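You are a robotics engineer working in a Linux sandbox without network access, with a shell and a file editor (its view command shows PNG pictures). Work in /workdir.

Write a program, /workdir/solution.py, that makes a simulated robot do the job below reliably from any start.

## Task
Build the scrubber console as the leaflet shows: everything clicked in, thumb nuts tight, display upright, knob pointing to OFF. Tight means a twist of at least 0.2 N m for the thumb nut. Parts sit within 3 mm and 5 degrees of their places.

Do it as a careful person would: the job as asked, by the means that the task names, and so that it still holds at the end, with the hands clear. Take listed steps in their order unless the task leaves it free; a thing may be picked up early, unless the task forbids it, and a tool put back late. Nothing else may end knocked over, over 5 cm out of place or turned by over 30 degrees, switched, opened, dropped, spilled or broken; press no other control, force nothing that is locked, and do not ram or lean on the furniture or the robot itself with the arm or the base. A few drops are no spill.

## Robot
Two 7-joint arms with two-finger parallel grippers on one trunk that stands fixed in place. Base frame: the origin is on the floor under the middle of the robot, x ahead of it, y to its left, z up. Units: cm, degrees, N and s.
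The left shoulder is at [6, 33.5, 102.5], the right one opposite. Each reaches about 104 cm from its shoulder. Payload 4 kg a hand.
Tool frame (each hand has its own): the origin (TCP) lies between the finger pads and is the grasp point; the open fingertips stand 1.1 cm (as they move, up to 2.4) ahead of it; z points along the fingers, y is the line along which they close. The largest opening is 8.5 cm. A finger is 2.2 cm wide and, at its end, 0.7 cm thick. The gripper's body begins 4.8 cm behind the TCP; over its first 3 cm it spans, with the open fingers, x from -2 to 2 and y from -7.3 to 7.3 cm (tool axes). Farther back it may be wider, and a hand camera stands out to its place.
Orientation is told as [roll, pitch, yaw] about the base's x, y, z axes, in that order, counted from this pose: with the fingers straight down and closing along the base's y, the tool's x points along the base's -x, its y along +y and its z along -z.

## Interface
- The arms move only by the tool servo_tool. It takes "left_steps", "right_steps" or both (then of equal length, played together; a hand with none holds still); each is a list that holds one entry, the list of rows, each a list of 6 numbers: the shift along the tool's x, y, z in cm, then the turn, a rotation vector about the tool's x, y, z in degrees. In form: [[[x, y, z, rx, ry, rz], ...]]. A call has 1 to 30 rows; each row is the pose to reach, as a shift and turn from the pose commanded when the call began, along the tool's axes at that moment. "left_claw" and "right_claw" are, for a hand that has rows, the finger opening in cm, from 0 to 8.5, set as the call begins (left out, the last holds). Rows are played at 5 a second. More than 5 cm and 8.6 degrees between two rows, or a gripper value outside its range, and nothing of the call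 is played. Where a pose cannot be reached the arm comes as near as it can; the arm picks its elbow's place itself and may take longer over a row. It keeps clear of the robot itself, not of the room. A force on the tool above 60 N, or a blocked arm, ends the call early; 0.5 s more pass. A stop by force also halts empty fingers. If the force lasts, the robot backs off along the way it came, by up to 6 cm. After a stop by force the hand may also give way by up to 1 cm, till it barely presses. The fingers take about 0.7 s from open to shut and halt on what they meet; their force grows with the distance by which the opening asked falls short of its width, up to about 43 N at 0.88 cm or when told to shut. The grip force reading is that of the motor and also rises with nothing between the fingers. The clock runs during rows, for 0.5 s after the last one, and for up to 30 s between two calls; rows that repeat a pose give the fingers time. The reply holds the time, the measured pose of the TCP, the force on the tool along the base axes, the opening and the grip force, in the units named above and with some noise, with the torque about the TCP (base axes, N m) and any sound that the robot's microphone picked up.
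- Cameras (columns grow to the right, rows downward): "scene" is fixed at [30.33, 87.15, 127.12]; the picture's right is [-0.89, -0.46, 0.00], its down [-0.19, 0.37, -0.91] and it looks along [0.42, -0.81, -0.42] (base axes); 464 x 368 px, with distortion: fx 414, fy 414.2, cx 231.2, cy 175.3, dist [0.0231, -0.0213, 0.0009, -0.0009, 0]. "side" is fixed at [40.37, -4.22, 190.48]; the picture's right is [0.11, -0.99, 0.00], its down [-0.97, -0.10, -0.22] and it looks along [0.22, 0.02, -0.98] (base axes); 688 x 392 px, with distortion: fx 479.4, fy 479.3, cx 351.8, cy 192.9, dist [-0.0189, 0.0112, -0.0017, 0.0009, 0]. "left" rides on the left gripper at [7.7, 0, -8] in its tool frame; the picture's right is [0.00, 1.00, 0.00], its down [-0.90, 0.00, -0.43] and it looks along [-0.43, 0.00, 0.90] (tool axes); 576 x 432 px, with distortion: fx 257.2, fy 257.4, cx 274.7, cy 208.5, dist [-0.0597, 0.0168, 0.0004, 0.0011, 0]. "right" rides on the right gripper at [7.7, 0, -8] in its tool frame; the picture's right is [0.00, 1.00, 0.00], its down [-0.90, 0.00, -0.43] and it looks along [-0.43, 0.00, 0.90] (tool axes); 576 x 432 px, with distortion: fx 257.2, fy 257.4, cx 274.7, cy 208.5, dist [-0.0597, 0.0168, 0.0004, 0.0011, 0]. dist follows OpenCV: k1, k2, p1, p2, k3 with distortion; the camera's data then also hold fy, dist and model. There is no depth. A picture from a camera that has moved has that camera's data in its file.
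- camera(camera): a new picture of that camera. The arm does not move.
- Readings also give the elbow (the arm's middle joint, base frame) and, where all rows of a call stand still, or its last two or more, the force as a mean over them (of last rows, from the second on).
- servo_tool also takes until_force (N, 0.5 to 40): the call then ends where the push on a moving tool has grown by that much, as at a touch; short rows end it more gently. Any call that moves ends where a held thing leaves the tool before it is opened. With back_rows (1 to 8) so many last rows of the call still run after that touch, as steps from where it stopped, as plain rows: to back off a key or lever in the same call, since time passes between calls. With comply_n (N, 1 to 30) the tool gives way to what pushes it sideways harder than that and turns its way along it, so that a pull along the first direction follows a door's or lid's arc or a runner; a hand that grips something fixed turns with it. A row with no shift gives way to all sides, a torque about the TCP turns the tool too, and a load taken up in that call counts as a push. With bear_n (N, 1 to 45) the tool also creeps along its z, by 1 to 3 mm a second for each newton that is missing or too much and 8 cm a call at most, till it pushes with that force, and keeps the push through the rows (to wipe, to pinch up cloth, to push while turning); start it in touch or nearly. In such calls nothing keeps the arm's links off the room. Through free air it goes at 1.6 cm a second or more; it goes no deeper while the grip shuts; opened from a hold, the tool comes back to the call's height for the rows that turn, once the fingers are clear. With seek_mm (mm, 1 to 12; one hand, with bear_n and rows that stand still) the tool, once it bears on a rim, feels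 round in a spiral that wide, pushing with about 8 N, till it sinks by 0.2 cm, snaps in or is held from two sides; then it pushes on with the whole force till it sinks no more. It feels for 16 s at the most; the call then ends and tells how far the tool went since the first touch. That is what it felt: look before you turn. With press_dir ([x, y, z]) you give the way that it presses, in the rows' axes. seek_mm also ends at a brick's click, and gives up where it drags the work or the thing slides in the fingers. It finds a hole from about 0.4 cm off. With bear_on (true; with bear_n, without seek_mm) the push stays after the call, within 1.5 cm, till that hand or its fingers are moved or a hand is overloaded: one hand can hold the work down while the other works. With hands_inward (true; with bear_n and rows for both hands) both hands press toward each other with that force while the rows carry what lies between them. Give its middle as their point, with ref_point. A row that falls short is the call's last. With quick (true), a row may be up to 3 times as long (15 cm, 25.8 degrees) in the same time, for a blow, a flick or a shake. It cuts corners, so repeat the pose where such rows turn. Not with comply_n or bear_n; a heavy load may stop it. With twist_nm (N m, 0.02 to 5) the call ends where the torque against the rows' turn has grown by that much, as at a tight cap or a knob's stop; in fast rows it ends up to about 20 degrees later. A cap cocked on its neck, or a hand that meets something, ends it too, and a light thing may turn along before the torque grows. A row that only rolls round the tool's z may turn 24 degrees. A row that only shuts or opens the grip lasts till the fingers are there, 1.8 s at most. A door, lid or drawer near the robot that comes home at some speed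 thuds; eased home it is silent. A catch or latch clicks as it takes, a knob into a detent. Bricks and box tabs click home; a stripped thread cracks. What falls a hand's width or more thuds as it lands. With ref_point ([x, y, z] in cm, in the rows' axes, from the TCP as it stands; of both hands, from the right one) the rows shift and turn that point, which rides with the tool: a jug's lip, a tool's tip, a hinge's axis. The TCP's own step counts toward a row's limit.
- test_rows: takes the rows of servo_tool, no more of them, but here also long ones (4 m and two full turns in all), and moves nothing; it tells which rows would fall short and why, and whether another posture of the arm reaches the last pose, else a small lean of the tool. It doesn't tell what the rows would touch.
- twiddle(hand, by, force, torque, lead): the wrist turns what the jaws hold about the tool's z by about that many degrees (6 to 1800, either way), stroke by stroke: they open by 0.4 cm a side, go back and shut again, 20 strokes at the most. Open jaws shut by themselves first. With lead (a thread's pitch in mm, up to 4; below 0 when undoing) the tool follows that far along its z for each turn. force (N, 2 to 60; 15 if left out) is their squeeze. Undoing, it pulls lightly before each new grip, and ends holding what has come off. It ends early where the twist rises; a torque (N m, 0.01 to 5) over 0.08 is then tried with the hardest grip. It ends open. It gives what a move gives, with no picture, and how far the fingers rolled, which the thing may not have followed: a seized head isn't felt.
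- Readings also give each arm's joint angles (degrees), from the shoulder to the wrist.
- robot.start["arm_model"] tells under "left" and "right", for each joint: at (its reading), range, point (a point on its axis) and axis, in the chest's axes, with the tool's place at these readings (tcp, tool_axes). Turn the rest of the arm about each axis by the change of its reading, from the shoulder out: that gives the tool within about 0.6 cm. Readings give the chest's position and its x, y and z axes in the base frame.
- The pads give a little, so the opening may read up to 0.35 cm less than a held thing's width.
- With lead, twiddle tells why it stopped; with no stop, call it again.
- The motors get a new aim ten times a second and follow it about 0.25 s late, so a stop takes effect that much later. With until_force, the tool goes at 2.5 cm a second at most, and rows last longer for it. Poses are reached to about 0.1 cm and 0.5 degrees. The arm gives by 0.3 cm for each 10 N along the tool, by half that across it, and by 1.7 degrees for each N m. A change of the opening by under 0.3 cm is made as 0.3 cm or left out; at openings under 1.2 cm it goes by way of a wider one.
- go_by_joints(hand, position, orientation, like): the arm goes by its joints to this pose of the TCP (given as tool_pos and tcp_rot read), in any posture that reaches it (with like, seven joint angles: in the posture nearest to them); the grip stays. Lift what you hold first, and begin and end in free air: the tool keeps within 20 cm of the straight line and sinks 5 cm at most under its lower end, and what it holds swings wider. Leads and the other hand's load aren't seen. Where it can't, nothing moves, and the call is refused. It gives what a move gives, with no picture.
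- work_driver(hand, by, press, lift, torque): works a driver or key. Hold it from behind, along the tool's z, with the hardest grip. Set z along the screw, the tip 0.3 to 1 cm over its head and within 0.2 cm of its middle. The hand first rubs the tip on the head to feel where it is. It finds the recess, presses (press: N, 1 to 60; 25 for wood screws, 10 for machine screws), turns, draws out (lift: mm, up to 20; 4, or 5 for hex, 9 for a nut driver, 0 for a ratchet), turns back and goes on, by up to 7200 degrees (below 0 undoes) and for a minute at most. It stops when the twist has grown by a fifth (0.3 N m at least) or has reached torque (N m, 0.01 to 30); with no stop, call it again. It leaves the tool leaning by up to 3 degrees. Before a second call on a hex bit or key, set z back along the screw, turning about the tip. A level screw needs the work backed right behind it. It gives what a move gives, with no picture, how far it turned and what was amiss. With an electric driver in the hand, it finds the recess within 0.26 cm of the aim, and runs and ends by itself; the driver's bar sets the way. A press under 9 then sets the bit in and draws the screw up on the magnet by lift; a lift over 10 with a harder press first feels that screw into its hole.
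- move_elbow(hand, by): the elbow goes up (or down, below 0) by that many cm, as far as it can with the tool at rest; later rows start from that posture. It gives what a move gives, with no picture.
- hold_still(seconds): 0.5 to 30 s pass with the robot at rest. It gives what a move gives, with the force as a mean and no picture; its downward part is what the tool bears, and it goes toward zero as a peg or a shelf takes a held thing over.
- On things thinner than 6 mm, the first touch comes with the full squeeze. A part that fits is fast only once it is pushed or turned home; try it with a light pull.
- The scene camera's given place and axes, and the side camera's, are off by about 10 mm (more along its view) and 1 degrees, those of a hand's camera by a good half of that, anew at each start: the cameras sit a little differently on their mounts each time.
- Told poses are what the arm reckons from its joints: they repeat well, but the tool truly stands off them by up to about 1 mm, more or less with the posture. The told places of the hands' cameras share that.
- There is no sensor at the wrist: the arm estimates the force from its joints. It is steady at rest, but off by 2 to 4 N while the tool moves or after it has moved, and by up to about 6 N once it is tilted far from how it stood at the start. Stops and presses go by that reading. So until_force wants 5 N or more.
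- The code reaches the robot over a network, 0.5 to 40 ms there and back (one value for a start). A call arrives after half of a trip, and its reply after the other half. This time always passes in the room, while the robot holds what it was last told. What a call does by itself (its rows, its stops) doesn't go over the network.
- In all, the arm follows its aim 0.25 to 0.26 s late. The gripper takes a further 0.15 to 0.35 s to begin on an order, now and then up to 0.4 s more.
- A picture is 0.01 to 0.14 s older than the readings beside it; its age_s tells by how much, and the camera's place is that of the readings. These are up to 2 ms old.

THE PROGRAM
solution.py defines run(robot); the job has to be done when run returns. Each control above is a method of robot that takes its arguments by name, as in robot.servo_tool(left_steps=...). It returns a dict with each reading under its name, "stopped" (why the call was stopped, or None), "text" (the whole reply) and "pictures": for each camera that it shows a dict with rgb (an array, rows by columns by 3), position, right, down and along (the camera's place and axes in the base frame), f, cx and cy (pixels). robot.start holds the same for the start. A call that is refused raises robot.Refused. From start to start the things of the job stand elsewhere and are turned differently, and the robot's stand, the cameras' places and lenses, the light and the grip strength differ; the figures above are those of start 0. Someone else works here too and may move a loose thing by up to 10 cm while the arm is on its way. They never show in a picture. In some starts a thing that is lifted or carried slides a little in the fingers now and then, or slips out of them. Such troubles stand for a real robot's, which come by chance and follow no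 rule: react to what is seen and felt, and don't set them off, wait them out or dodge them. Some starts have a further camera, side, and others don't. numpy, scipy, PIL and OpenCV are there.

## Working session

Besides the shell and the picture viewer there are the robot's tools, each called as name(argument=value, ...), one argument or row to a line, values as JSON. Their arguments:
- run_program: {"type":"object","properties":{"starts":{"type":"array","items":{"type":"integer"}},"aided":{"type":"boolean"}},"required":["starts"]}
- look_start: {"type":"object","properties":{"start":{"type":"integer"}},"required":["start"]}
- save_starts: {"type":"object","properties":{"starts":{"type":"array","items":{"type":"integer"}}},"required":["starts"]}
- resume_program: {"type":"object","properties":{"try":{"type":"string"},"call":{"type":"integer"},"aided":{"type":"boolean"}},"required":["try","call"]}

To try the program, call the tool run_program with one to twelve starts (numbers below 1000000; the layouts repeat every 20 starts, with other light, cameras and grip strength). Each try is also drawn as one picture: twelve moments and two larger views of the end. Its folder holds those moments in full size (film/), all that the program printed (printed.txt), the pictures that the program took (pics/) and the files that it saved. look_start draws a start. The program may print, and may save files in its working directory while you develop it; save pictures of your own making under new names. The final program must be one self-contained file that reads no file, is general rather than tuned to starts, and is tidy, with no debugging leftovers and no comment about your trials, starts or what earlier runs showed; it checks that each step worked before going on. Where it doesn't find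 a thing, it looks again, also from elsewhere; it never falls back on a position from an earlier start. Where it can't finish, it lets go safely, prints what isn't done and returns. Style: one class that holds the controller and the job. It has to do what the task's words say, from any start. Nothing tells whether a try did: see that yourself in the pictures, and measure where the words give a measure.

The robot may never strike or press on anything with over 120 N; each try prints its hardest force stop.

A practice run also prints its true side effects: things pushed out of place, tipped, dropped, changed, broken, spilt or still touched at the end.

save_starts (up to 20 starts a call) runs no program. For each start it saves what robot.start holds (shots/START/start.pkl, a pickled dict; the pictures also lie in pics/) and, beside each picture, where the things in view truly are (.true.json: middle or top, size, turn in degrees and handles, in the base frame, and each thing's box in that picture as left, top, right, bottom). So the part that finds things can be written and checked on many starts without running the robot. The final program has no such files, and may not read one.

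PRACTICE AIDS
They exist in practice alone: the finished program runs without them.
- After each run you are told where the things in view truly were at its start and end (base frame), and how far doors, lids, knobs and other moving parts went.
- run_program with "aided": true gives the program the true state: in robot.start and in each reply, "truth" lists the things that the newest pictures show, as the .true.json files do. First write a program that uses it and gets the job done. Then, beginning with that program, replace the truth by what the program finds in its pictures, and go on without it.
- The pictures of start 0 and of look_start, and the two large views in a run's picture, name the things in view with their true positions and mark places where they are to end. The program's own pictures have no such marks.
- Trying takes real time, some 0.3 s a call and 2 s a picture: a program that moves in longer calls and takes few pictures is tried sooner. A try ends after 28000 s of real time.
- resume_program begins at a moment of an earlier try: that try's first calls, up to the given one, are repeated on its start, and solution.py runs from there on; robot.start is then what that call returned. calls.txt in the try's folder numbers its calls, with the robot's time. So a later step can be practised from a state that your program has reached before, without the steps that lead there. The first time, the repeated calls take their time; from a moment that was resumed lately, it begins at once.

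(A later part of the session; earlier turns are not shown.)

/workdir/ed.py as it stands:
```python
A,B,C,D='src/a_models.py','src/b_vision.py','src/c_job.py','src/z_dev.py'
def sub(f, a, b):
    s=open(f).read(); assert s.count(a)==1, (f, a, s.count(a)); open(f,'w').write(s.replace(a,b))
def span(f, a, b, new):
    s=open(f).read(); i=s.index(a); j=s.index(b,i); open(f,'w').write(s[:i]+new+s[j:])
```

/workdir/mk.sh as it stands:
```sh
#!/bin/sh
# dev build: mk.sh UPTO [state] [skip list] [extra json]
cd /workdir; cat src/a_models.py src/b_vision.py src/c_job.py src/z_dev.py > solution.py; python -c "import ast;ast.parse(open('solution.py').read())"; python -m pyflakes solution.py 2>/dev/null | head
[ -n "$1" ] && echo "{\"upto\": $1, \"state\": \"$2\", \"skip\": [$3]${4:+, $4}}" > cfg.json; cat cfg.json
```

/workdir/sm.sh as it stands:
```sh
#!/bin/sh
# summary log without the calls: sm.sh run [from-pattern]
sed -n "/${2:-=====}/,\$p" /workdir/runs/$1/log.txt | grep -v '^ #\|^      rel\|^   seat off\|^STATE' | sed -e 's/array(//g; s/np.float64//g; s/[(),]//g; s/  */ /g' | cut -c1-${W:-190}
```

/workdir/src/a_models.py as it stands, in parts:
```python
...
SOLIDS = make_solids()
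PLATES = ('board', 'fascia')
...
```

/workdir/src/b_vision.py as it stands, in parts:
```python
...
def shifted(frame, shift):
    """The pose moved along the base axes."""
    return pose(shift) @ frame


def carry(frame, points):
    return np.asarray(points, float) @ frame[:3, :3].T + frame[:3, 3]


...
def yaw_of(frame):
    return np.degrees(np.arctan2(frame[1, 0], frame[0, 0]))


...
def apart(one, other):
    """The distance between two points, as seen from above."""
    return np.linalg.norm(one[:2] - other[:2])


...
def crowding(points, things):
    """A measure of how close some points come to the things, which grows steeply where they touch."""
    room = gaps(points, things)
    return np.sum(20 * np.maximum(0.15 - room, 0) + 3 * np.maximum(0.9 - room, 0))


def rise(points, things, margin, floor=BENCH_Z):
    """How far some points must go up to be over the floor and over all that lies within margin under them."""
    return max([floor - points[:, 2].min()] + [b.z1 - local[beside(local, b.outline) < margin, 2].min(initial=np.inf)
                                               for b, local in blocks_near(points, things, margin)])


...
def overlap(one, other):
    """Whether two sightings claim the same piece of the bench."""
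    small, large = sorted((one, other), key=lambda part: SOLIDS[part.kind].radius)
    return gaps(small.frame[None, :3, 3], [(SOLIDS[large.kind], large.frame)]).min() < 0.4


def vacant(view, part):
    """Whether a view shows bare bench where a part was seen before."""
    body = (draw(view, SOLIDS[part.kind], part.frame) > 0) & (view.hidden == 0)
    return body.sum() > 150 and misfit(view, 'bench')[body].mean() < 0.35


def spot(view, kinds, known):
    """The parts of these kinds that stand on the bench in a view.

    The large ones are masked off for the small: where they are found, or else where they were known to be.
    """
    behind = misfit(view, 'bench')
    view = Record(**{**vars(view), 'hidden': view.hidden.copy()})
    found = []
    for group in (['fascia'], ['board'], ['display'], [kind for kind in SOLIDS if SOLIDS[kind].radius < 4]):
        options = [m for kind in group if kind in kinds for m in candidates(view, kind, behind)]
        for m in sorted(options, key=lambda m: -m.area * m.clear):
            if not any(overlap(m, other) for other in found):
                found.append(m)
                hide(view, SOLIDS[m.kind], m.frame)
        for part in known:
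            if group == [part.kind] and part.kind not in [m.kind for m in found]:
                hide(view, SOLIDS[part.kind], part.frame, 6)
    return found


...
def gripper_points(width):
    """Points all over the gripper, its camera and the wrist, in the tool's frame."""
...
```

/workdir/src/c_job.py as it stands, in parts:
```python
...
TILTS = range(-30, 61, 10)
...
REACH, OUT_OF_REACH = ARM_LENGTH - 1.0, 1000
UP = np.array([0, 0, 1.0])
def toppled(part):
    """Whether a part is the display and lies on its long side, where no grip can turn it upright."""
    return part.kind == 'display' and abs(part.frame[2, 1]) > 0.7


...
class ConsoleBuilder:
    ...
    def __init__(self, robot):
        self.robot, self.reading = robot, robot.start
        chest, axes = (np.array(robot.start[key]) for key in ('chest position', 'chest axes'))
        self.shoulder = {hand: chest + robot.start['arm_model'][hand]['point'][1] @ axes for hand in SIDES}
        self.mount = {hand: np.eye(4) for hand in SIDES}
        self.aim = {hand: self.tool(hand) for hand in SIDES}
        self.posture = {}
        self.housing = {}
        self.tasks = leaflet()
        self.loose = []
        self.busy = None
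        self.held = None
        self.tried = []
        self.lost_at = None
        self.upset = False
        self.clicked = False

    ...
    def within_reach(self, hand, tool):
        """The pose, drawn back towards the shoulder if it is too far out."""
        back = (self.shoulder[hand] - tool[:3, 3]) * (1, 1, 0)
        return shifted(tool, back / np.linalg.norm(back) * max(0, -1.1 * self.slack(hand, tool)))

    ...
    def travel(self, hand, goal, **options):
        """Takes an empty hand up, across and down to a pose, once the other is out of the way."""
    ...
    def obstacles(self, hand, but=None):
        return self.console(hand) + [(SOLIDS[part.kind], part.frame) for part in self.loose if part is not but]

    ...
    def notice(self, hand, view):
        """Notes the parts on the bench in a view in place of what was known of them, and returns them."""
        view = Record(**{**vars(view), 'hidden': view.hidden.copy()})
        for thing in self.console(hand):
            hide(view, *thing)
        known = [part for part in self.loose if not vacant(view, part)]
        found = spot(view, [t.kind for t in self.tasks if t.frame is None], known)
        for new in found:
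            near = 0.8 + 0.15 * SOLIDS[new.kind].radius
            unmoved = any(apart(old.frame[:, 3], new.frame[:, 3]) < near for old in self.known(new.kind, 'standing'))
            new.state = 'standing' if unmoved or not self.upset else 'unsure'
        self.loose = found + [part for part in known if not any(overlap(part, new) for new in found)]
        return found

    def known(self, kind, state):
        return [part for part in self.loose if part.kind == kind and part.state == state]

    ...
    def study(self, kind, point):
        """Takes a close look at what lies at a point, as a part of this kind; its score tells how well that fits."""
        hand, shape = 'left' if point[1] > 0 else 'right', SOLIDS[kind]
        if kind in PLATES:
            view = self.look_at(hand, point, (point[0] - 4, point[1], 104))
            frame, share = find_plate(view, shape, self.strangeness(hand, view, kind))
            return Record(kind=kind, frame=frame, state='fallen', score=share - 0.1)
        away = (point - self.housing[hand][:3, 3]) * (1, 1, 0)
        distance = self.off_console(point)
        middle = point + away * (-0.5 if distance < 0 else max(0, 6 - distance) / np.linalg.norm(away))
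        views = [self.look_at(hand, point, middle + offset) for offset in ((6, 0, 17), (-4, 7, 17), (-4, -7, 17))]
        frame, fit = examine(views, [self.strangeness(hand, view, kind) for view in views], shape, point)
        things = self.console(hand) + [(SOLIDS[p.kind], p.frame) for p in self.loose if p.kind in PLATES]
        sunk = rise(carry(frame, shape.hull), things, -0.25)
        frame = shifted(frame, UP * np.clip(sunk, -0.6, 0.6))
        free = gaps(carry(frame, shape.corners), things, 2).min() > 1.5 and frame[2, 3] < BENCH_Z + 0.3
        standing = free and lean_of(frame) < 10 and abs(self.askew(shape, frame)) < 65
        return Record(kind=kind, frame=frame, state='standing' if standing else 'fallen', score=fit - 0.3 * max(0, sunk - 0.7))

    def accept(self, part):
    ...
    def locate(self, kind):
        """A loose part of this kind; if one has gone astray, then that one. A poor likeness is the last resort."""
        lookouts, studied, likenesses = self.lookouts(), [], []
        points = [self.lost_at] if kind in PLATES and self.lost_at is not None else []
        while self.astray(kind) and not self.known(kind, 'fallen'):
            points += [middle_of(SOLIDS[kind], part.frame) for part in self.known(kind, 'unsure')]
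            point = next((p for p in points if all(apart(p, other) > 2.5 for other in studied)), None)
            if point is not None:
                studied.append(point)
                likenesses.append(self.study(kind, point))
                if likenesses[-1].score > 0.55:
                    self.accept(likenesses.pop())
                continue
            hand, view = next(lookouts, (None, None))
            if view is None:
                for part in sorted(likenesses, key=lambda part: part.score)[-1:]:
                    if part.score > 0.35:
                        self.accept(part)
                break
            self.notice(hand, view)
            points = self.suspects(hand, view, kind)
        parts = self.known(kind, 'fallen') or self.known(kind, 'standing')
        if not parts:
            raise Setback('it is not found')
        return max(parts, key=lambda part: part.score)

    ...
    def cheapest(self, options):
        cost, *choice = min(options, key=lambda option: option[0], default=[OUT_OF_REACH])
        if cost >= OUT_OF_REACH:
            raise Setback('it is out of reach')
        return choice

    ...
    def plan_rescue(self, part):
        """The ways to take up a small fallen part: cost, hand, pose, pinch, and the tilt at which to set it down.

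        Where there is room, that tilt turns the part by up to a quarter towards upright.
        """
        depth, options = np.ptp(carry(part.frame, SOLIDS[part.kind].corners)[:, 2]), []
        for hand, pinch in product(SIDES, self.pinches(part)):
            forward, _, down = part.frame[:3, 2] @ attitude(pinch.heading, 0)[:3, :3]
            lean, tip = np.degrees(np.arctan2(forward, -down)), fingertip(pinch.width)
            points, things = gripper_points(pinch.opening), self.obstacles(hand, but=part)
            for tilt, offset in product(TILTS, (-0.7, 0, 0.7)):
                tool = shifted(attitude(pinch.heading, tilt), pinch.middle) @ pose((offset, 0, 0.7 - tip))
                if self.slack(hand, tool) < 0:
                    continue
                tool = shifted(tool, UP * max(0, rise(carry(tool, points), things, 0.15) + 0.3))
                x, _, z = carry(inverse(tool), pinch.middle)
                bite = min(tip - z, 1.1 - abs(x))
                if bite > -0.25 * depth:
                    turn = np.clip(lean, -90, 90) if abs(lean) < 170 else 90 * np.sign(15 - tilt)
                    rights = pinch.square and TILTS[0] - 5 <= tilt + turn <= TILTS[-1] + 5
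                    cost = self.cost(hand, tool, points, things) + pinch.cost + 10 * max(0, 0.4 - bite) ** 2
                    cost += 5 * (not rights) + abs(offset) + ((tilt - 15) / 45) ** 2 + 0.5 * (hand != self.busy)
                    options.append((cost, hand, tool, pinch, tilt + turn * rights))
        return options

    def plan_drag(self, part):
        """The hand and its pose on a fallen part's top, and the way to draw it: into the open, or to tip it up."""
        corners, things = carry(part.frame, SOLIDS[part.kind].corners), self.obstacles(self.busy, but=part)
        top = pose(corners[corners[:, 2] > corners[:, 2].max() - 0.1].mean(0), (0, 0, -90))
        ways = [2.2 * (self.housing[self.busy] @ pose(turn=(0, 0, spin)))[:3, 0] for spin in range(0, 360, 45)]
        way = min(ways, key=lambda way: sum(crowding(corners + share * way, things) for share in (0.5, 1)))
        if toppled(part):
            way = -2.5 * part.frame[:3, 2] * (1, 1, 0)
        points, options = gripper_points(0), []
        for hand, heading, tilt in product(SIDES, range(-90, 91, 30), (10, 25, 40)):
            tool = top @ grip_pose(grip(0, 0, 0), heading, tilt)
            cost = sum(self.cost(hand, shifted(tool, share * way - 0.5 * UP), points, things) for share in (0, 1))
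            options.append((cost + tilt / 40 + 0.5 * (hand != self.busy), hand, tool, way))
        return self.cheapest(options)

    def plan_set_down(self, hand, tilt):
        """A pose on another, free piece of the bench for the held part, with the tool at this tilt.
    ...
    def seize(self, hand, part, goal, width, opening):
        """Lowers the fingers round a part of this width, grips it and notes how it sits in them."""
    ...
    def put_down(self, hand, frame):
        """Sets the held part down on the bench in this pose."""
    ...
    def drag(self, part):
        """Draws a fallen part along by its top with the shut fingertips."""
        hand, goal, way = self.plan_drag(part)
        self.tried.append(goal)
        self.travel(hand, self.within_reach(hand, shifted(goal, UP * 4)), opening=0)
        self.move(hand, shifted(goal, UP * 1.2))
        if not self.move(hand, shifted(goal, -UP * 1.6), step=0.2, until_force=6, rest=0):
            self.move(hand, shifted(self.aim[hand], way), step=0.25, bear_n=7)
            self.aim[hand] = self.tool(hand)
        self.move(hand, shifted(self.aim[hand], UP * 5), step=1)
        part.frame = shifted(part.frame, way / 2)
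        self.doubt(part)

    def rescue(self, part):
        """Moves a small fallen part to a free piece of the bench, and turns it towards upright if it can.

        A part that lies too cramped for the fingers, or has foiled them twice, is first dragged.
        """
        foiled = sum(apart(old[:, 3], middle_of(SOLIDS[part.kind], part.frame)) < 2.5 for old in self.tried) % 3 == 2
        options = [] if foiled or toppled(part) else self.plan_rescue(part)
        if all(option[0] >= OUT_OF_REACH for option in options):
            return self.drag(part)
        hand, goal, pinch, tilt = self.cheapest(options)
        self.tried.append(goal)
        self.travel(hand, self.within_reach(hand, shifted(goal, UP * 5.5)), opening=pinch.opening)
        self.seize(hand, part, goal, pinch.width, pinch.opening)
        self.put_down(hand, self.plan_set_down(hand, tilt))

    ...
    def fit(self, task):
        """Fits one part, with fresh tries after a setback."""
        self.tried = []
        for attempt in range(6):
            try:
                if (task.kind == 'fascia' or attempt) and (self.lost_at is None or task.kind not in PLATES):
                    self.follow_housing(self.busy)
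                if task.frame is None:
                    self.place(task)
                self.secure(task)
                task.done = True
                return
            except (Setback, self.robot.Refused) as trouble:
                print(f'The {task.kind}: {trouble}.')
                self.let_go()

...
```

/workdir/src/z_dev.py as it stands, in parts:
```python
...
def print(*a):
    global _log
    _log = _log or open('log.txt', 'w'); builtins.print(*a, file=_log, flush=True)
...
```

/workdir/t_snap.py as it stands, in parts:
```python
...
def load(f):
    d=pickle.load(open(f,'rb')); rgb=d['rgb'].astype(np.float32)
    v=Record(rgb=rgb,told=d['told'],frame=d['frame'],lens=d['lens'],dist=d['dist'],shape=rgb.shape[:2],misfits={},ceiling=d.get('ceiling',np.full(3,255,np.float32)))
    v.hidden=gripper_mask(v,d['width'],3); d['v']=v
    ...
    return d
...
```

```bash
cd /workdir && cat t_sc.py; cat t_rep.py; cat > /tmp/a.py <<'E'
exec(open('/workdir/t_snap.py').read())
for f in sorted(glob.glob('runs/038_start43/snap_*.pkl')):
    d=load(f)
    print(f[-7:-4], d['what'], [(p.kind,p.state,p.frame[:2,3].round(1).tolist(),round(yaw_of(p.frame)),round(float(p.score),2),round(float(getattr(p,'seen',0)),2),round(float(getattr(p,'fit',0)),2)) for p in d['loose'] if p.kind in('fascia','relay','display')])
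E
python /tmp/a.py | sed 's/np.float64//g' | cut -c1-330 | head -50
```

```text
import glob,re,numpy as np,collections
R=collections.defaultdict(list)
for f in sorted(glob.glob('runs/0[23]*/log.txt')):
    if int(f[5:8])<27: continue
    for l in open(f):
        if not l.startswith('study'): continue
        l=re.sub(r'array|[(),]',' ',l); m=re.match(r"study (.*?) \[(.*?)\] -> +'(\w+)' +\[(.*?)\].*fit \[(.*?)\] true \[(.*)\]",l)
        if not m: continue
        p=np.array(m[4].split(),float); t=re.search(r'\[(.*?)\]',m[6]); 
        if not t: continue
        t=np.array(t[1].split(),float); ok=np.linalg.norm((p-t)[:2])<1.3
        on=abs(p[0]-76)<8 and abs(p[1])<13
        R[m[1].split()[-1],'console' if on else 'bench','true' if ok else 'false'].append(float(m[5].split()[-1]))
for k in sorted(R): print(k,len(R[k]),sorted(R[k])[:14] if k[2]=='true' else sorted(R[k])[::-1][:14])
# replays calibration + survey of runs from their pictures, optionally degraded
from t_snap import *
import json
def pic(f,deg=None):
    j=json.load(open(f[:-3]+'json')); im=cv2.imread(f)[:,:,::-1]
    if deg:
        j['rgb']=im; v=make_view(j,np.eye(4)); x=im*(v.ceiling/255)   # bench at its usual colour
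        if deg.get('blur'): x=cv2.GaussianBlur(x,(0,0),deg['blur'])
        x=x*np.array(deg.get('gain',(1.1,1.1,1.1)))+np.random.default_rng(0).normal(0,deg.get('noise',0),x.shape)
        im=np.clip(x,0,255).round().astype(np.uint8)
    j['rgb']=im; return j
def truth(start):
    seen={}
    for f in glob.glob(f'shots/{start%20}/pics/*.true.json'):
        t=json.load(open(f)); t=t.get('things',t) if isinstance(t,dict) else t
        for x in t: seen[x['name'],round(x['centre'][0]),round(x['centre'][1])]=x
    return list(seen.values())
def replay(run,deg=None,hands=SIDES):
    b=ConsoleBuilder.__new__(ConsoleBuilder); b.tasks=leaflet(); b.housing={}; b.loose=[]; b.upset=False; b.mount={h:np.eye(4) for h in SIDES}; info=[]
    for hand in hands:
        fs=sorted(glob.glob(f'{run}/pics/0*_{hand}.png'))[1:8]; views=[]; ss=[]
        for f in fs[:4]:
            v=make_view(pic(f,deg),np.eye(4)); v.hidden=gripper_mask(v,8.5,16); s=find_housing(v)
            if s is not None: views.append(v); ss.append(s)
        if len(views)<3: info.append(f'{hand} NOCAL {len(views)}'); continue
        b.mount[hand],b.housing[hand],share=calibrate(views,ss); info.append(f'{hand[0]}{len(views)} {share:.2f} {b.housing[hand][:2,3]}')
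        b.housing.setdefault('left',b.housing[hand])
        for f in fs[4:]:
            v=make_view(pic(f,deg),b.mount[hand]); v.hidden=gripper_mask(v,8.5,3); b.notice(hand,v)
    return b,info
DEGS={'asis':None,'bright':dict(gain=(1.62,1.62,1.62)),'vbright':dict(gain=(1.72,1.72,1.72)),'dark':dict(gain=(.65,.65,.65),noise=4),'blue':dict(gain=(.85,1.1,1.38)),'warm':dict(gain=(1.4,1.1,.9)),'blur':dict(blur=1.2),'noise':dict(noise=8),'bluebright':dict(gain=(1.2,1.5,1.9))}
if __name__=='__main__':
  for run in sorted(glob.glob(sys.argv[1])):
    start=int(run.split('start')[-1]); T=truth(start)
    for name in sys.argv[2:]:
        b,info=replay(run,DEGS[name]); need=[t.kind for t in b.tasks]; extra=[]; worst=0
        for p in sorted(b.loose,key=lambda p:-p.score):
            nm=NAMES.get(p.kind) or NAMES[p.kind.split()[-1]]
            e=min([apart(np.array(x['centre']),p.frame[:,3]) for x in T if x['name']==nm],default=0)
            if p.kind in need and e<1.2: need.remove(p.kind); worst=max(worst,e)
            else: extra.append((p.kind,p.frame[:2,3].round().tolist(),round(float(p.score),2)))
        low=min(b.loose,key=lambda p:p.score,default=None)
        print(start,name,*info,'| missing',need,'extra',extra,f'worst {worst:.2f}',low and f'low {low.kind} {low.score:.2f}',flush=True)
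110 study [('relay', 'unsure', [70.2, 10.3], 0, 0.42, 0.0, 0.0), ('fascia', 'standing', [80.8, 34.0], -102, 0.4, 0.95, 0.44), ('relay', 'standing', [61.8, 18.7], 84, 0.41, 0.75, 0.59), ('display', 'standing', [60.3, -0.2], -90, 0.38, 1.0, 0.39)]
112 study [('relay', 'unsure', [70.2, 10.3], 0, 0.42, 0.0, 0.0), ('fascia', 'standing', [80.8, 34.0], -102, 0.4, 0.95, 0.44), ('relay', 'standing', [61.8, 18.7], 84, 0.41, 0.75, 0.59), ('display', 'standing', [60.3, -0.2], -90, 0.38, 1.0, 0.39)]
114 study [('relay', 'unsure', [70.2, 10.3], 0, 0.42, 0.0, 0.0), ('fascia', 'standing', [80.8, 34.0], -102, 0.4, 0.95, 0.44), ('relay', 'standing', [61.8, 18.7], 84, 0.41, 0.75, 0.59), ('display', 'standing', [60.3, -0.2], -90, 0.38, 1.0, 0.39)]
116 search [('fascia', 'unsure', [84.5, 28.5], -12, 0.16, 0.57, 0.3), ('display', 'standing', [60.2, -0.3], -90, 0.34, 0.81, 0.43), ('relay', 'standing', [62.0, 18.6], 84, 0.62, 0.97, 0.67), ('relay', 'unsure', [70.2, 10.3], 0, 0.42, 0.0, 0.0)]
118 study [('fascia', 'unsure', [84.5, 28.5], -12, 0.16, 0.57, 0.3), ('display', 'standing', [60.2, -0.3], -90, 0.34, 0.81, 0.43), ('relay', 'standing', [62.0, 18.6], 84, 0.62, 0.97, 0.67), ('relay', 'unsure', [70.2, 10.3], 0, 0.42, 0.0, 0.0)]
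120 study [('fascia', 'unsure', [84.5, 28.5], -12, 0.16, 0.57, 0.3), ('display', 'standing', [60.2, -0.3], -90, 0.34, 0.81, 0.43), ('relay', 'standing', [62.0, 18.6], 84, 0.62, 0.97, 0.67), ('relay', 'unsure', [70.2, 10.3], 0, 0.42, 0.0, 0.0)]
122 study [('fascia', 'unsure', [84.5, 28.5], -12, 0.16, 0.57, 0.3), ('display', 'standing', [60.2, -0.3], -90, 0.34, 0.81, 0.43), ('relay', 'standing', [62.0, 18.6], 84, 0.62, 0.97, 0.67), ('relay', 'unsure', [70.2, 10.3], 0, 0.42, 0.0, 0.0)]
124 search [('display', 'standing', [60.3, -0.3], -90, 0.34, 1.0, 0.4), ('fascia', 'unsure', [84.5, 28.5], -12, 0.16, 0.57, 0.3), ('relay', 'standing', [62.0, 18.6], 84, 0.62, 0.97, 0.67), ('relay', 'unsure', [70.2, 10.3], 0, 0.42, 0.0, 0.0)]
126 search [('display', 'standing', [60.1, -0.4], -90, 0.35, 1.0, 0.36), ('relay', 'standing', [62.0, 18.6], 84, 0.57, 1.0, 0.59), ('fascia', 'unsure', [84.5, 28.5], -12, 0.16, 0.57, 0.3), ('relay', 'unsure', [70.2, 10.3], 0, 0.42, 0.0, 0.0)]
128 study [('display', 'standing', [60.1, -0.4], -90, 0.35, 1.0, 0.36), ('relay', 'standing', [62.0, 18.6], 84, 0.57, 1.0, 0.59), ('fascia', 'unsure', [84.5, 28.5], -12, 0.16, 0.57, 0.3), ('relay', 'unsure', [70.2, 10.3], 0, 0.42, 0.0, 0.0)]
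130 study [('display', 'standing', [60.1, -0.4], -90, 0.35, 1.0, 0.36), ('relay', 'standing', [62.0, 18.6], 84, 0.57, 1.0, 0.59), ('fascia', 'unsure', [84.5, 28.5], -12, 0.16, 0.57, 0.3), ('relay', 'unsure', [70.2, 10.3], 0, 0.42, 0.0, 0.0)]
132 study [('display', 'standing', [60.1, -0.4], -90, 0.35, 1.0, 0.36), ('relay', 'standing', [62.0, 18.6], 84, 0.57, 1.0, 0.59), ('fascia', 'unsure', [84.5, 28.5], -12, 0.16, 0.57, 0.3), ('relay', 'unsure', [70.2, 10.3], 0, 0.42, 0.0, 0.0)]
134 search [('fascia', 'unsure', [80.7, 33.6], -102, 0.23, 0.56, 0.42), ('relay', 'standing', [61.9, 18.6], 84, 0.61, 1.0, 0.63), ('display', 'standing', [60.1, -0.4], -90, 0.35, 1.0, 0.36), ('relay', 'unsure', [70.2, 10.3], 0, 0.42, 0.0, 0.0)]
136 search [('fascia', 'unsure', [80.8, 33.7], -102, 0.43, 1.0, 0.44), ('relay', 'standing', [61.9, 18.6], 84, 0.61, 1.0, 0.63), ('display', 'standing', [60.1, -0.4], -90, 0.35, 1.0, 0.36), ('relay', 'unsure', [70.2, 10.3], 0, 0.42, 0.0, 0.0)]
139 search [('display', 'standing', [60.2, -0.5], -90, 0.4, 1.0, 0.42), ('relay', 'standing', [62.1, 18.5], 84, 0.5, 0.79, 0.67), ('fascia', 'unsure', [80.8, 33.7], -102, 0.43, 1.0, 0.44), ('relay', 'unsure', [70.2, 10.3], 0, 0.42, 0.0, 0.0)]
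141 search [('display', 'standing', [60.2, -0.5], -90, 0.4, 1.0, 0.42), ('relay', 'standing', [62.1, 18.5], 84, 0.5, 0.79, 0.67), ('fascia', 'unsure', [80.8, 33.7], -102, 0.43, 1.0, 0.44), ('relay', 'unsure', [70.2, 10.3], 0, 0.42, 0.0, 0.0)]
143 search [('display', 'standing', [60.2, -0.5], -90, 0.4, 1.0, 0.42), ('relay', 'standing', [62.1, 18.5], 84, 0.5, 0.79, 0.67), ('fascia', 'unsure', [80.8, 33.7], -102, 0.43, 1.0, 0.44), ('relay', 'unsure', [70.2, 10.3], 0, 0.42, 0.0, 0.0)]
145 search [('fascia', 'unsure', [80.5, 32.1], -102, 0.21, 0.72, 0.3), ('display', 'standing', [60.3, -0.3], -90, 0.41, 1.0, 0.43), ('relay', 'standing', [62.1, 18.5], 84, 0.59, 1.0, 0.63), ('relay', 'unsure', [70.2, 10.3], 0, 0.42, 0.0, 0.0)]
147 search [('fascia', 'unsure', [80.5, 32.1], -102, 0.21, 0.72, 0.3), ('display', 'standing', [60.3, -0.3], -90, 0.41, 1.0, 0.43), ('relay', 'standing', [62.1, 18.5], 84, 0.59, 1.0, 0.63), ('relay', 'unsure', [70.2, 10.3], 0, 0.42, 0.0, 0.0)]
149 search [('fascia', 'unsure', [80.5, 32.1], -102, 0.21, 0.72, 0.3), ('display', 'standing', [60.3, -0.3], -90, 0.41, 1.0, 0.43), ('relay', 'standing', [62.1, 18.5], 84, 0.59, 1.0, 0.63), ('relay', 'unsure', [70.2, 10.3], 0, 0.42, 0.0, 0.0)]
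151 search [('fascia', 'unsure', [80.5, 32.1], -102, 0.21, 0.72, 0.3), ('display', 'standing', [60.3, -0.3], -90, 0.41, 1.0, 0.43), ('relay', 'standing', [62.1, 18.5], 84, 0.59, 1.0, 0.63), ('relay', 'unsure', [70.2, 10.3], 0, 0.42, 0.0, 0.0)]
154 search [('fascia', 'unsure', [80.4, 31.7], -102, 0.18, 0.73, 0.26), ('display', 'standing', [60.3, -0.2], -90, 0.35, 1.0, 0.37), ('relay', 'standing', [62.0, 18.7], 84, 0.62, 1.0, 0.64), ('relay', 'unsure', [70.2, 10.3], 0, 0.42, 0.0, 0.0)]
156 search [('fascia', 'unsure', [80.4, 31.7], -102, 0.18, 0.73, 0.26), ('display', 'standing', [60.3, -0.2], -90, 0.35, 1.0, 0.37), ('relay', 'standing', [62.0, 18.7], 84, 0.62, 1.0, 0.64), ('relay', 'unsure', [70.2, 10.3], 0, 0.42, 0.0, 0.0)]
158 search [('fascia', 'unsure', [80.9, 33.7], -102, 0.41, 1.0, 0.43), ('display', 'standing', [60.3, -0.2], -90, 0.35, 1.0, 0.37), ('relay', 'standing', [62.0, 18.7], 84, 0.62, 1.0, 0.64), ('relay', 'unsure', [70.2, 10.3], 0, 0.42, 0.0, 0.0)]
160 search [('fascia', 'unsure', [80.8, 33.8], -102, 0.41, 0.95, 0.44), ('relay', 'standing', [61.9, 18.7], 84, 0.42, 0.77, 0.59), ('display', 'standing', [60.3, -0.2], -90, 0.35, 1.0, 0.37), ('relay', 'unsure', [70.2, 10.3], 0, 0.42, 0.0, 0.0)]
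170 study [('relay', 'unsure', [79.4, 40.5], 0, 0.39, 0.0, 0.0), ('fascia', 'unsure', [80.8, 33.8], -102, 0.41, 0.95, 0.44), ('relay', 'standing', [61.9, 18.7], 84, 0.42, 0.77, 0.59), ('display', 'standing', [60.3, -0.2], -90, 0.35, 1.0, 0.37), ('relay', 'unsure', [70.2, 10.3], 0, 0.42, 0.0, 0.0)]
172 study [('relay', 'unsure', [79.4, 40.5], 0, 0.39, 0.0, 0.0), ('fascia', 'unsure', [80.8, 33.8], -102, 0.41, 0.95, 0.44), ('relay', 'standing', [61.9, 18.7], 84, 0.42, 0.77, 0.59), ('display', 'standing', [60.3, -0.2], -90, 0.35, 1.0, 0.37), ('relay', 'unsure', [70.2, 10.3], 0, 0.42, 0.0, 0.0)]
174 study [('relay', 'unsure', [79.4, 40.5], 0, 0.39, 0.0, 0.0), ('fascia', 'unsure', [80.8, 33.8], -102, 0.41, 0.95, 0.44), ('relay', 'standing', [61.9, 18.7], 84, 0.42, 0.77, 0.59), ('display', 'standing', [60.3, -0.2], -90, 0.35, 1.0, 0.37), ('relay', 'unsure', [70.2, 10.3], 0, 0.42, 0.0, 0.0)]
176 study [('relay', 'unsure', [79.4, 40.5], 0, 0.39, 0.0, 0.0), ('fascia', 'unsure', [80.8, 33.8], -102, 0.41, 0.95, 0.44), ('relay', 'standing', [61.9, 18.7], 84, 0.42, 0.77, 0.59), ('display', 'standing', [60.3, -0.2], -90, 0.35, 1.0, 0.37), ('relay', 'unsure', [70.2, 10.3], 0, 0.42, 0.0, 0.0)]
178 study [('relay', 'unsure', [79.4, 40.5], 0, 0.39, 0.0, 0.0), ('fascia', 'unsure', [80.8, 33.8], -102, 0.41, 0.95, 0.44), ('relay', 'standing', [61.9, 18.7], 84, 0.42, 0.77, 0.59), ('display', 'standing', [60.3, -0.2], -90, 0.35, 1.0, 0.37), ('relay', 'unsure', [70.2, 10.3], 0, 0.42, 0.0, 0.0)]
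180 study [('relay', 'unsure', [79.4, 40.5], 0, 0.39, 0.0, 0.0), ('fascia', 'unsure', [80.8, 33.8], -102, 0.41, 0.95, 0.44), ('relay', 'standing', [61.9, 18.7], 84, 0.42, 0.77, 0.59), ('display', 'standing', [60.3, -0.2], -90, 0.35, 1.0, 0.37), ('relay', 'unsure', [70.2, 10.3], 0, 0.42, 0.0, 0.0)]
182 search [('fascia', 'unsure', [84.4, 28.4], -12, 0.16, 0.57, 0.29), ('display', 'standing', [60.2, -0.4], -90, 0.35, 0.83, 0.44), ('relay', 'standing', [62.0, 18.7], 84, 0.64, 0.98, 0.68), ('relay', 'unsure', [79.4, 40.5], 0, 0.39, 0.0, 0.0), ('relay', 'unsure', [70.2, 10.3], 0, 0.42, 0.0, 0.0)]
184 study [('fascia', 'unsure', [84.4, 28.4], -12, 0.16, 0.57, 0.29), ('display', 'standing', [60.2, -0.4], -90, 0.35, 0.83, 0.44), ('relay', 'standing', [62.0, 18.7], 84, 0.64, 0.98, 0.68), ('relay', 'unsure', [79.4, 40.5], 0, 0.39, 0.0, 0.0), ('relay', 'unsure', [70.2, 10.3], 0, 0.42, 0.0, 0.0)]
186 study [('fascia', 'unsure', [84.4, 28.4], -12, 0.16, 0.57, 0.29), ('display', 'standing', [60.2, -0.4], -90, 0.35, 0.83, 0.44), ('relay', 'standing', [62.0, 18.7], 84, 0.64, 0.98, 0.68), ('relay', 'unsure', [79.4, 40.5], 0, 0.39, 0.0, 0.0), ('relay', 'unsure', [70.2, 10.3], 0, 0.42, 0.0, 0.0)]
188 study [('fascia', 'unsure', [84.4, 28.4], -12, 0.16, 0.57, 0.29), ('display', 'standing', [60.2, -0.4], -90, 0.35, 0.83, 0.44), ('relay', 'standing', [62.0, 18.7], 84, 0.64, 0.98, 0.68), ('relay', 'unsure', [79.4, 40.5], 0, 0.39, 0.0, 0.0), ('relay', 'unsure', [70.2, 10.3], 0, 0.42, 0.0, 0.0)]
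190 search [('display', 'standing', [60.2, -0.2], -90, 0.33, 1.0, 0.41), ('fascia', 'unsure', [84.4, 28.4], -12, 0.16, 0.57, 0.29), ('relay', 'standing', [62.0, 18.7], 84, 0.64, 0.98, 0.68), ('relay', 'unsure', [79.4, 40.5], 0, 0.39, 0.0, 0.0), ('relay', 'unsure', [70.2, 10.3], 0, 0.42, 0.0, 0.0)]
192 search [('display', 'standing', [60.2, -0.3], -90, 0.38, 1.0, 0.39), ('relay', 'standing', [62.1, 18.6], 84, 0.57, 1.0, 0.59), ('fascia', 'unsure', [84.4, 28.4], -12, 0.16, 0.57, 0.29), ('relay', 'unsure', [79.4, 40.5], 0, 0.39, 0.0, 0.0), ('relay', 'unsure', [70.2, 10.3], 0, 0.42, 0.0, 0.0)]
194 search [('fascia', 'unsure', [80.6, 33.8], -102, 0.22, 0.56, 0.4), ('relay', 'standing', [62.0, 18.6], 84, 0.64, 1.0, 0.65), ('display', 'standing', [60.2, -0.3], -90, 0.38, 1.0, 0.39), ('relay', 'unsure', [70.2, 10.3], 0, 0.42, 0.0, 0.0)]
196 search [('fascia', 'unsure', [80.8, 33.9], -102, 0.42, 1.0, 0.43), ('relay', 'standing', [62.0, 18.6], 84, 0.64, 1.0, 0.65), ('display', 'standing', [60.2, -0.3], -90, 0.38, 1.0, 0.39), ('relay', 'unsure', [70.2, 10.3], 0, 0.42, 0.0, 0.0)]
199 search [('display', 'standing', [60.2, -0.4], -90, 0.44, 1.0, 0.47), ('relay', 'standing', [62.0, 18.6], 84, 0.5, 0.79, 0.67), ('fascia', 'unsure', [80.8, 33.9], -102, 0.42, 1.0, 0.43), ('relay', 'unsure', [70.2, 10.3], 0, 0.42, 0.0, 0.0)]
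201 search [('display', 'standing', [60.2, -0.4], -90, 0.44, 1.0, 0.47), ('relay', 'standing', [62.0, 18.6], 84, 0.5, 0.79, 0.67), ('fascia', 'unsure', [80.8, 33.9], -102, 0.42, 1.0, 0.43), ('relay', 'unsure', [70.2, 10.3], 0, 0.42, 0.0, 0.0)]
203 search [('display', 'standing', [60.2, -0.4], -90, 0.44, 1.0, 0.47), ('relay', 'standing', [62.0, 18.6], 84, 0.5, 0.79, 0.67), ('fascia', 'unsure', [80.8, 33.9], -102, 0.42, 1.0, 0.43), ('relay', 'unsure', [70.2, 10.3], 0, 0.42, 0.0, 0.0)]
205 search [('fascia', 'unsure', [80.3, 31.9], -102, 0.2, 0.72, 0.29), ('display', 'standing', [60.3, -0.3], -90, 0.41, 1.0, 0.43), ('relay', 'standing', [62.1, 18.5], 84, 0.59, 1.0, 0.62), ('relay', 'unsure', [70.2, 10.3], 0, 0.42, 0.0, 0.0)]
207 search [('fascia', 'unsure', [80.3, 31.9], -102, 0.2, 0.72, 0.29), ('display', 'standing', [60.3, -0.3], -90, 0.41, 1.0, 0.43), ('relay', 'standing', [62.1, 18.5], 84, 0.59, 1.0, 0.62), ('relay', 'unsure', [70.2, 10.3], 0, 0.42, 0.0, 0.0)]
209 search [('fascia', 'unsure', [80.3, 31.9], -102, 0.2, 0.72, 0.29), ('display', 'standing', [60.3, -0.3], -90, 0.41, 1.0, 0.43), ('relay', 'standing', [62.1, 18.5], 84, 0.59, 1.0, 0.62), ('relay', 'unsure', [70.2, 10.3], 0, 0.42, 0.0, 0.0)]
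211 search [('fascia', 'unsure', [80.3, 31.9], -102, 0.2, 0.72, 0.29), ('display', 'standing', [60.3, -0.3], -90, 0.41, 1.0, 0.43), ('relay', 'standing', [62.1, 18.5], 84, 0.59, 1.0, 0.62), ('relay', 'unsure', [70.2, 10.3], 0, 0.42, 0.0, 0.0)]
214 search [('display', 'standing', [60.4, -0.3], -90, 0.36, 1.0, 0.37), ('relay', 'standing', [62.1, 18.7], 84, 0.61, 1.0, 0.63), ('fascia', 'unsure', [80.3, 31.9], -102, 0.2, 0.72, 0.29), ('relay', 'unsure', [70.2, 10.3], 0, 0.42, 0.0, 0.0)]
216 search [('display', 'standing', [60.4, -0.3], -90, 0.36, 1.0, 0.37), ('relay', 'standing', [62.1, 18.7], 84, 0.61, 1.0, 0.63), ('fascia', 'unsure', [80.3, 31.9], -102, 0.2, 0.72, 0.29), ('relay', 'unsure', [70.2, 10.3], 0, 0.42, 0.0, 0.0)]
218 search [('fascia', 'unsure', [80.9, 33.7], -102, 0.42, 1.0, 0.43), ('display', 'standing', [60.4, -0.3], -90, 0.36, 1.0, 0.37), ('relay', 'standing', [62.1, 18.7], 84, 0.61, 1.0, 0.63), ('relay', 'unsure', [70.2, 10.3], 0, 0.42, 0.0, 0.0)]
220 search [('fascia', 'unsure', [80.8, 34.0], -102, 0.4, 0.95, 0.44), ('relay', 'standing', [61.9, 18.6], 84, 0.42, 0.77, 0.58), ('display', 'standing', [60.4, -0.3], -90, 0.36, 1.0, 0.37), ('relay', 'unsure', [70.2, 10.3], 0, 0.42, 0.0, 0.0)]Traceback (most recent call last):
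  File "/tmp/a.py", line 4, in <module>
    print(f[-7:-4], d['what'], [(p.kind,p.state,p.frame[:2,3].round(1).tolist(),round(yaw_of(p.frame)),round(float(p.score),2),round(float(getattr(p,'seen',0)),2),round(float(getattr(p,'fit',0)),2)) for p in d['loose'] if p.kind in('fascia','relay','display')])
    ~~~~~^^^^^^^^^^^^^^^^^^^^^^^^^^^^^^^^^^^^^^^^^^^^^^^^^^^^^^^^^^^^^^^^^^^^^^^^^^^^^^^^^^^^^^^^^^^^^^^^^^^^^^^^^^^^^^^^^^^^^^^^^^^^^^^^^^^^^^^^^^^^^^^^^^^^^^^^^^^^^^^^^^^^^^^^^^^^^^^^^^^^^^^^^^^^^^^^^^^^^^^^^^^^^^^^^^^^^^^^^^^^^^^^^^^^^^^^^^^^^^^^^^^^^^^^^^^^
BrokenPipeError: [Errno 32] Broken pipe
```

```bash
cd /workdir && python - <<'E'
from ed import *
sub(B,'''def vacant(view, part):''','''def outweighs(old, new):
    """Whether a much better sighting has put the same large part somewhere else."""
    return (old.kind == new.kind and SOLIDS[new.kind].radius > 4 and new.score < 0.7 * old.score
            and apart(old.frame[:, 3], new.frame[:, 3]) > 1)


def vacant(view, part):''')
sub(B,"            if not any(overlap(m, other) for other in found):","            if not any(overlap(m, other) for other in found) and not any(outweighs(old, m) for old in known):")
sub(C,'''            unmoved = any(apart(old.frame[:, 3], new.frame[:, 3]) < near for old in self.known(new.kind, 'standing'))
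            new.state = 'standing' if unmoved or not self.upset else 'unsure'
''','''            same = [old for old in self.known(new.kind, 'standing') if apart(old.frame[:, 3], new.frame[:, 3]) < near]
            new.state = 'standing' if same or not self.upset else 'unsure'
            new.score = max(part.score for part in [new] + same)
''')
E
python t_sc.py | cut -c1-150; W=170 ./sm.sh 038_start43 "^study" | grep -v "^suspects" | head -24; grep -n "DRAG" -A8 runs/038_start43/log.txt | cut -c1-200 | head -30
```

```text
('board', 'bench', 'true') 3 [0.81, 0.82, 0.88]
('board', 'console', 'true') 2 [0.84, 0.86]
('button', 'bench', 'false') 3 [0.78, 0.7, 0.67]
('button', 'bench', 'true') 34 [0.8, 0.81, 0.82, 0.84, 0.84, 0.86, 0.87, 0.88, 0.88, 0.89, 0.91, 0.91, 0.92, 0.92]
('button', 'console', 'false') 2 [0.55, -1.31]
('button', 'console', 'true') 2 [0.8, 0.88]
('display', 'bench', 'true') 1 [0.75]
('fascia', 'bench', 'true') 1 [0.76]
('fascia', 'console', 'false') 1 [0.12]
('fascia', 'console', 'true') 3 [0.28, 0.82, 0.85]
('fuse', 'bench', 'true') 20 [0.89, 0.92, 0.94, 0.96, 0.99, 1.02, 1.03, 1.03, 1.03, 1.03, 1.07, 1.09, 1.1, 1.12]
('fuse', 'console', 'true') 3 [0.72, 0.93, 1.02]
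('lens', 'bench', 'false') 3 [-0.37, -0.71, -0.74]
('lens', 'bench', 'true') 9 [0.92, 1.0, 1.03, 1.03, 1.05, 1.07, 1.07, 1.07, 1.1]
('lens', 'console', 'false') 9 [0.63, 0.41, 0.26, 0.16, 0.02, -0.02, -0.43, -0.44, -0.79]
('lens', 'console', 'true') 3 [0.82, 1.02, 1.06]
('nut', 'bench', 'false') 2 [-1.29, -1.34]
('nut', 'bench', 'true') 15 [0.83, 0.89, 0.89, 0.92, 0.92, 0.93, 0.94, 0.94, 0.95, 0.97, 0.98, 0.99, 0.99, 1.0]
('nut', 'console', 'true') 1 [0.79]
('relay', 'bench', 'false') 23 [0.6, 0.4, 0.39, 0.39, 0.39, 0.21, 0.17, 0.15, 0.14, -0.02, -0.07, -0.07, -0.08, -0.1]
('relay', 'bench', 'true') 20 [0.75, 0.84, 0.85, 0.85, 0.86, 0.87, 0.88, 0.88, 0.89, 0.89, 0.89, 0.9, 0.9, 0.9]
('relay', 'console', 'false') 4 [-1.38, -1.42, -1.52, -1.52]
('relay', 'console', 'true') 30 [0.35, 0.35, 0.38, 0.38, 0.39, 0.39, 0.39, 0.41, 0.41, 0.42, 0.42, 0.42, 0.42, 0.42]
study relay [70.18 10.31 77.67] -> 'fallen' [70.19 10.35 77.72] 'yaw -80 lean 90' fit [0.39] true [[70.3 10.6 76.6] 105.0 90]
study relay [84. 27.33 75.2 ] -> 'fallen' [84.29 27.36 75.27] 'yaw 170 lean 90' fit [0.17] true [[70.3 10.6 76.6] 105.0 90]
study relay [79.73 40.49 75.2 ] -> 'fallen' [79.4 40.55 75.4 ] 'yaw -80 lean 90' fit [0.39] true [[62.0 18.6 75.3] -96.0 0]
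rescue relay left [77.94 40.29 76.98] head 10 tilt 60->-30 w 2.80/4.20 pc 0.0 cost 2.8 1.2s
The relay: the fingers did not get hold of it.
study relay [79.4 40.55 75.4 ] -> 'fallen' [79.4 40.55 76. ] 'yaw -90 lean 90' fit [-0.15] true [[62.0 18.6 75.3] -96.0 0]
study relay [70.18 10.31 77.67] -> 'fallen' [70.23 10.31 77.69] 'yaw -80 lean 90' fit [0.39] true [[70.3 10.6 76.6] 105.0 90]
study relay [84. 27.34 75.2 ] -> 'fallen' [84.21 27.17 74.53] 'yaw -10 lean 90' fit [-0.07] true [[70.3 10.6 76.6] 105.0 90]
rescue relay no options
DRAG relay left [70.8 9.98 81.7 ] head -30 tilt 10 way [ 2.2 -0.01 0. ]
study relay [71.33 10.3 77.69] -> 'fallen' [70.22 10.35 77.79] 'yaw 10 lean 180' fit [0.41] true [[70.3 10.6 76.6] -94.0 90]
study relay [83.98 27.31 75.2 ] -> 'fallen' [84.25 27.32 75.13] 'yaw 170 lean 90' fit [0.14] true [[70.3 10.6 76.6] -94.0 90]
study relay [79.78 40.22 75.2 ] -> 'fallen' [79.52 40.59 75.4 ] 'yaw -80 lean 90' fit [0.4] true [[62.0 18.6 75.3] -96.0 0]
study relay [79.24 30.05 75.2 ] -> 'fallen' [79.62 31.33 75.73] 'yaw 40 lean 90' fit [-0.08] true [[62.0 18.6 75.3] -96.0 0]
study relay [77.39 46.25 75.2 ] -> 'fallen' [77.83 46.3 74.52] 'yaw 170 lean 90' fit [-0.1] true [[62.0 18.6 75.3] -96.0 0]
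rescue relay no options
DRAG relay left [70.88 10.35 81.69] head 0 tilt 10 way [ 2.2 -0.01 0. ]
SHORT [-0.05 0.03 0.5 ] [ 0.2 0.1 -0. ]
study relay [71.32 10.35 77.79] -> 'fallen' [72.39 10.42 76.66] 'yaw -90 lean 90' fit [0.42] true [[72.5 10.6 76.6] -88.0 90]
study relay [84.03 27.32 75.2 ] -> 'fallen' [84.36 27.03 74.25] 'yaw 170 lean 90' fit [-0.11] true [[72.5 10.6 76.6] -88.0 90]
study relay [79.91 40.2 75.2 ] -> 'fallen' [79.46 40.54 75.4 ] 'yaw -80 lean 90' fit [0.39] true [[62.0 18.6 75.3] -96.0 0]
DRAG relay left [73.05 10.42 80.67] head 0 tilt 10 way [0.01 2.2 0. ]
SHORT [ 0.06 -1.22 0.81] [ 0.66 -0.4 -0.7 ]
study relay [72.39 11.52 76.66] -> 'fallen' [72.51 11.03 76.66] 'yaw -90 lean 90' fit [0.35] true [[72.6 11.3 76.6] -93.0 90]
104:DRAG relay left [70.8   9.98 81.7 ] head -30 tilt 10 way [ 2.2  -0.01  0.  ]
105- #221 491.4 l 9r {'claw': 0.0} -> [70.73, 10.0, 85.71] F[-1.2, 0.7, 0.9] M[-0.09, -0.09, -0.08] w0.0 
106- #222 492.3 l 2r {} -> [70.8, 9.92, 82.95] F[-0.7, -1.5, 0.5] M[0.21, -0.07, 0.17] w0.0 
107- #223 495.6 l 14r {'until_force': 6} -> [70.83, 9.95, 80.46] F[-2.1, 0.2, 5.0] M[0.09, 0.11, 0.29] w0.0 
108- #224 497.4 l 6r {} -> [70.8, 9.96, 85.16] F[-2.4, -0.3, -0.9] M[0.06, -0.24, 0.01] w0.0 
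109- #225 499.7 l 9r {'claw': 8.5} -> [72.58, 5.15, 86.05] F[-1.8, -0.8, -0.3] M[-0.05, -0.26, 0.1] w8.5 
110- #227 502.2 l 8r {'claw': 8.5} -> [67.16, 12.11, 83.87] F[-0.7, 1.1, 1.6] M[-0.15, 0.22, 0.2] w8.5 
111- #229 504.4 l 8r {'claw': 8.5} -> [67.22, -1.85, 83.92] F[-1.4, 0.4, 1.9] M[-0.05, 0.06, 0.3] w8.5 
112-study relay [71.33 10.3  77.69] -> ('fallen', array([70.22, 10.35, 77.79]), 'yaw 10 lean 180') fit [0.41] true [([70.3, 10.6, 76.6], -94.0, 90)]
--
164:DRAG relay left [70.88 10.35 81.69] head 0 tilt 10 way [ 2.2  -0.01  0.  ]
165- #289 633.0 l 7r {'claw': 0.0} -> [70.91, 10.33, 85.64] F[0.3, -1.4, 0.4] M[0.14, 0.09, 0.28] w0.0 
166- #290 633.9 l 2r {} -> [70.9, 10.36, 82.86] F[-0.4, -0.7, -0.1] M[0.06, -0.02, 0.23] w0.0 
167- #291 637.5 l 14r {'until_force': 6} -> [70.91, 10.32, 80.45] F[-2.5, -1.5, 1.2] M[0.18, -0.12, 0.32] w0.0 ['stopped in row 14 : force']
168- #292 640.0 l 10r {'bear_n': 7} -> [73.16, 10.34, 80.44] F[-4.1, 0.5, 7.1] M[-0.19, -0.02, 0.19] w0.0 
169- #293 641.7 l 6r {} -> [73.2, 10.34, 85.01] F[-0.6, 0.3, -0.3] M[-0.14, 0.08, 0.17] w0.0 
170- #294 643.5 l 6r {'claw': 8.5} -> [72.61, 5.14, 85.64] F[0.6, -0.8, 1.1] M[0.08, 0.16, 0.21] w8.53 
171-SHORT [-0.05  0.03  0.5 ] [ 0.2  0.1 -0. ]
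172- #296 646.0 l 8r {'claw': 8.5} -> [67.22, 12.15, 84.0] F[-0.2, 0.7, 0.4] M[-0.08, 0.08, 0.09] w8.53 
--
217:DRAG relay left [73.05 10.42 80.67] head 0 tilt 10 way [0.01 2.2  0.  ]
218- #346 751.1 l 7r {'claw': 0.0} -> [72.99, 10.38, 84.64] F[-0.4, -1.4, 0.0] M[0.35, 0.04, 0.2] w0.0 
219- #347 752.0 l 2r {} -> [72.99, 10.42, 81.8] F[-0.1, 0.2, 0.7] M[-0.05, 0.06, 0.0] w0.0 
220- #348 754.7 l 14r {'until_force': 6} -> [73.01, 10.36, 80.45] F[-0.7, -0.4, 1.9] M[0.11, 0.11, 0.16] w0.0 ['stopped in row 11 : force']
221- #349 757.2 l 10r {'bear_n': 7} -> [73.06, 11.35, 80.46] F[2.9, -14.3, 6.6] M[0.15, 0.18, 0.14] w0.0 
222- #350 759.1 l 7r {} -> [73.11, 12.52, 84.75] F[-0.6, -0.7, -0.5] M[0.09, 0.02, 0.05] w0.0 
223- #351 760.9 l 6r {'claw': 8.5} -> [73.28, 6.97, 84.22] F[-0.8, 1.2, 0.7] M[-0.3, -0.05, 0.1] w8.5 
224-SHORT [ 0.06 -1.22  0.81] [ 0.66 -0.4  -0.7 ]
225- #353 763.5 l 8r {'claw': 8.5} -> [67.83, 12.76, 83.52] F[-0.3, 0.6, 2.7] M[-0.09, 0.38, 0.37] w8.5 
--
```

```bash
cd /workdir && python - <<'E'
from ed import *
sub(C,'''        way = min(ways, key=lambda way: sum(crowding(corners + share * way, things) for share in (0.5, 1)))
''','''        way = min(ways, key=lambda way: crowding(np.vstack(np.linspace(corners + 0.3 * way, corners + way, 8)), things)
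                  + crowding(corners + way, things))
''')
sub(C,'''            points, things = gripper_points(pinch.opening), self.obstacles(hand, but=part)
            for tilt, offset in product(TILTS, (-0.7, 0, 0.7)):''','''            points, things = gripper_points(pinch.opening), self.obstacles(hand, but=part)
            mouth = list(product((-1.1, 0, 1.1), np.linspace(-0.5, 0.5, 15) * pinch.opening, [tip]))
            for tilt, offset in product(TILTS, (-0.7, 0, 0.7)):''')
sub(C,"max(0, rise(carry(tool, points), things, 0.15) + 0.3))","max(0, rise(carry(tool, np.r_[points, mouth]), things, 0.15) + 0.3))")
sub(C,"shifted(goal, -UP * 1.6), step=0.2, until_force=6","shifted(goal, -UP * 2.5), step=0.2, until_force=6")
span(C,"        foiled = sum(apart(old","        self.put_down(hand, self.plan_set_down(hand, tilt))",'''        options = [] if self.foiled >= 2 or toppled(part) else self.plan_rescue(part)
        if all(option[0] >= OUT_OF_REACH for option in options):
            self.foiled = 0
            return self.drag(part)
        hand, goal, pinch, tilt = self.cheapest(options)
        self.tried.append(goal)
        self.foiled += 1
        self.travel(hand, self.within_reach(hand, shifted(goal, UP * 5.5)), opening=pinch.opening)
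        self.seize(hand, part, goal, pinch.width, pinch.opening)
        self.foiled = 0
''')
sub(C,"        self.tried = []\n        self.lost_at = None","        self.tried = []\n        self.foiled = 0\n        self.lost_at = None")
sub(C,'''after a setback."""
        self.tried = []
''','''after a setback."""
        self.tried, self.foiled = [], 0
''')
sub(C,'''        return Record(kind=kind, frame=frame, state='standing' if standing else 'fallen', score=fit - 0.3 * max(0, sunk - 0.7))
''','''        dark_on_dark = shape.colour == 'black' and distance < 0
        return Record(kind=kind, frame=frame, state='standing' if standing else 'fallen',
                      score=fit + 0.35 * dark_on_dark - 0.3 * max(0, sunk - 0.7))
''')
sub(C,"if likenesses[-1].score > 0.55:","if likenesses[-1].score > 0.65:")
sub(C,"if part.score > 0.35:","if part.score > 0.42:")
E
cat > exp.py <<'E'
t = b.tasks[1]; t.frame = None; b.lost_at = np.array([70.0, 8, 81]); b.loose = [p for p in b.loose if p.frame[0, 3] < 88 or p.kind in PLATES]
b.fit(t)
E
./mk.sh -1 030_start43/state_108.pkl "" '"tighten":0'
```

```text
{"upto": -1, "state": "030_start43/state_108.pkl", "skip": [], "tighten":0}
```

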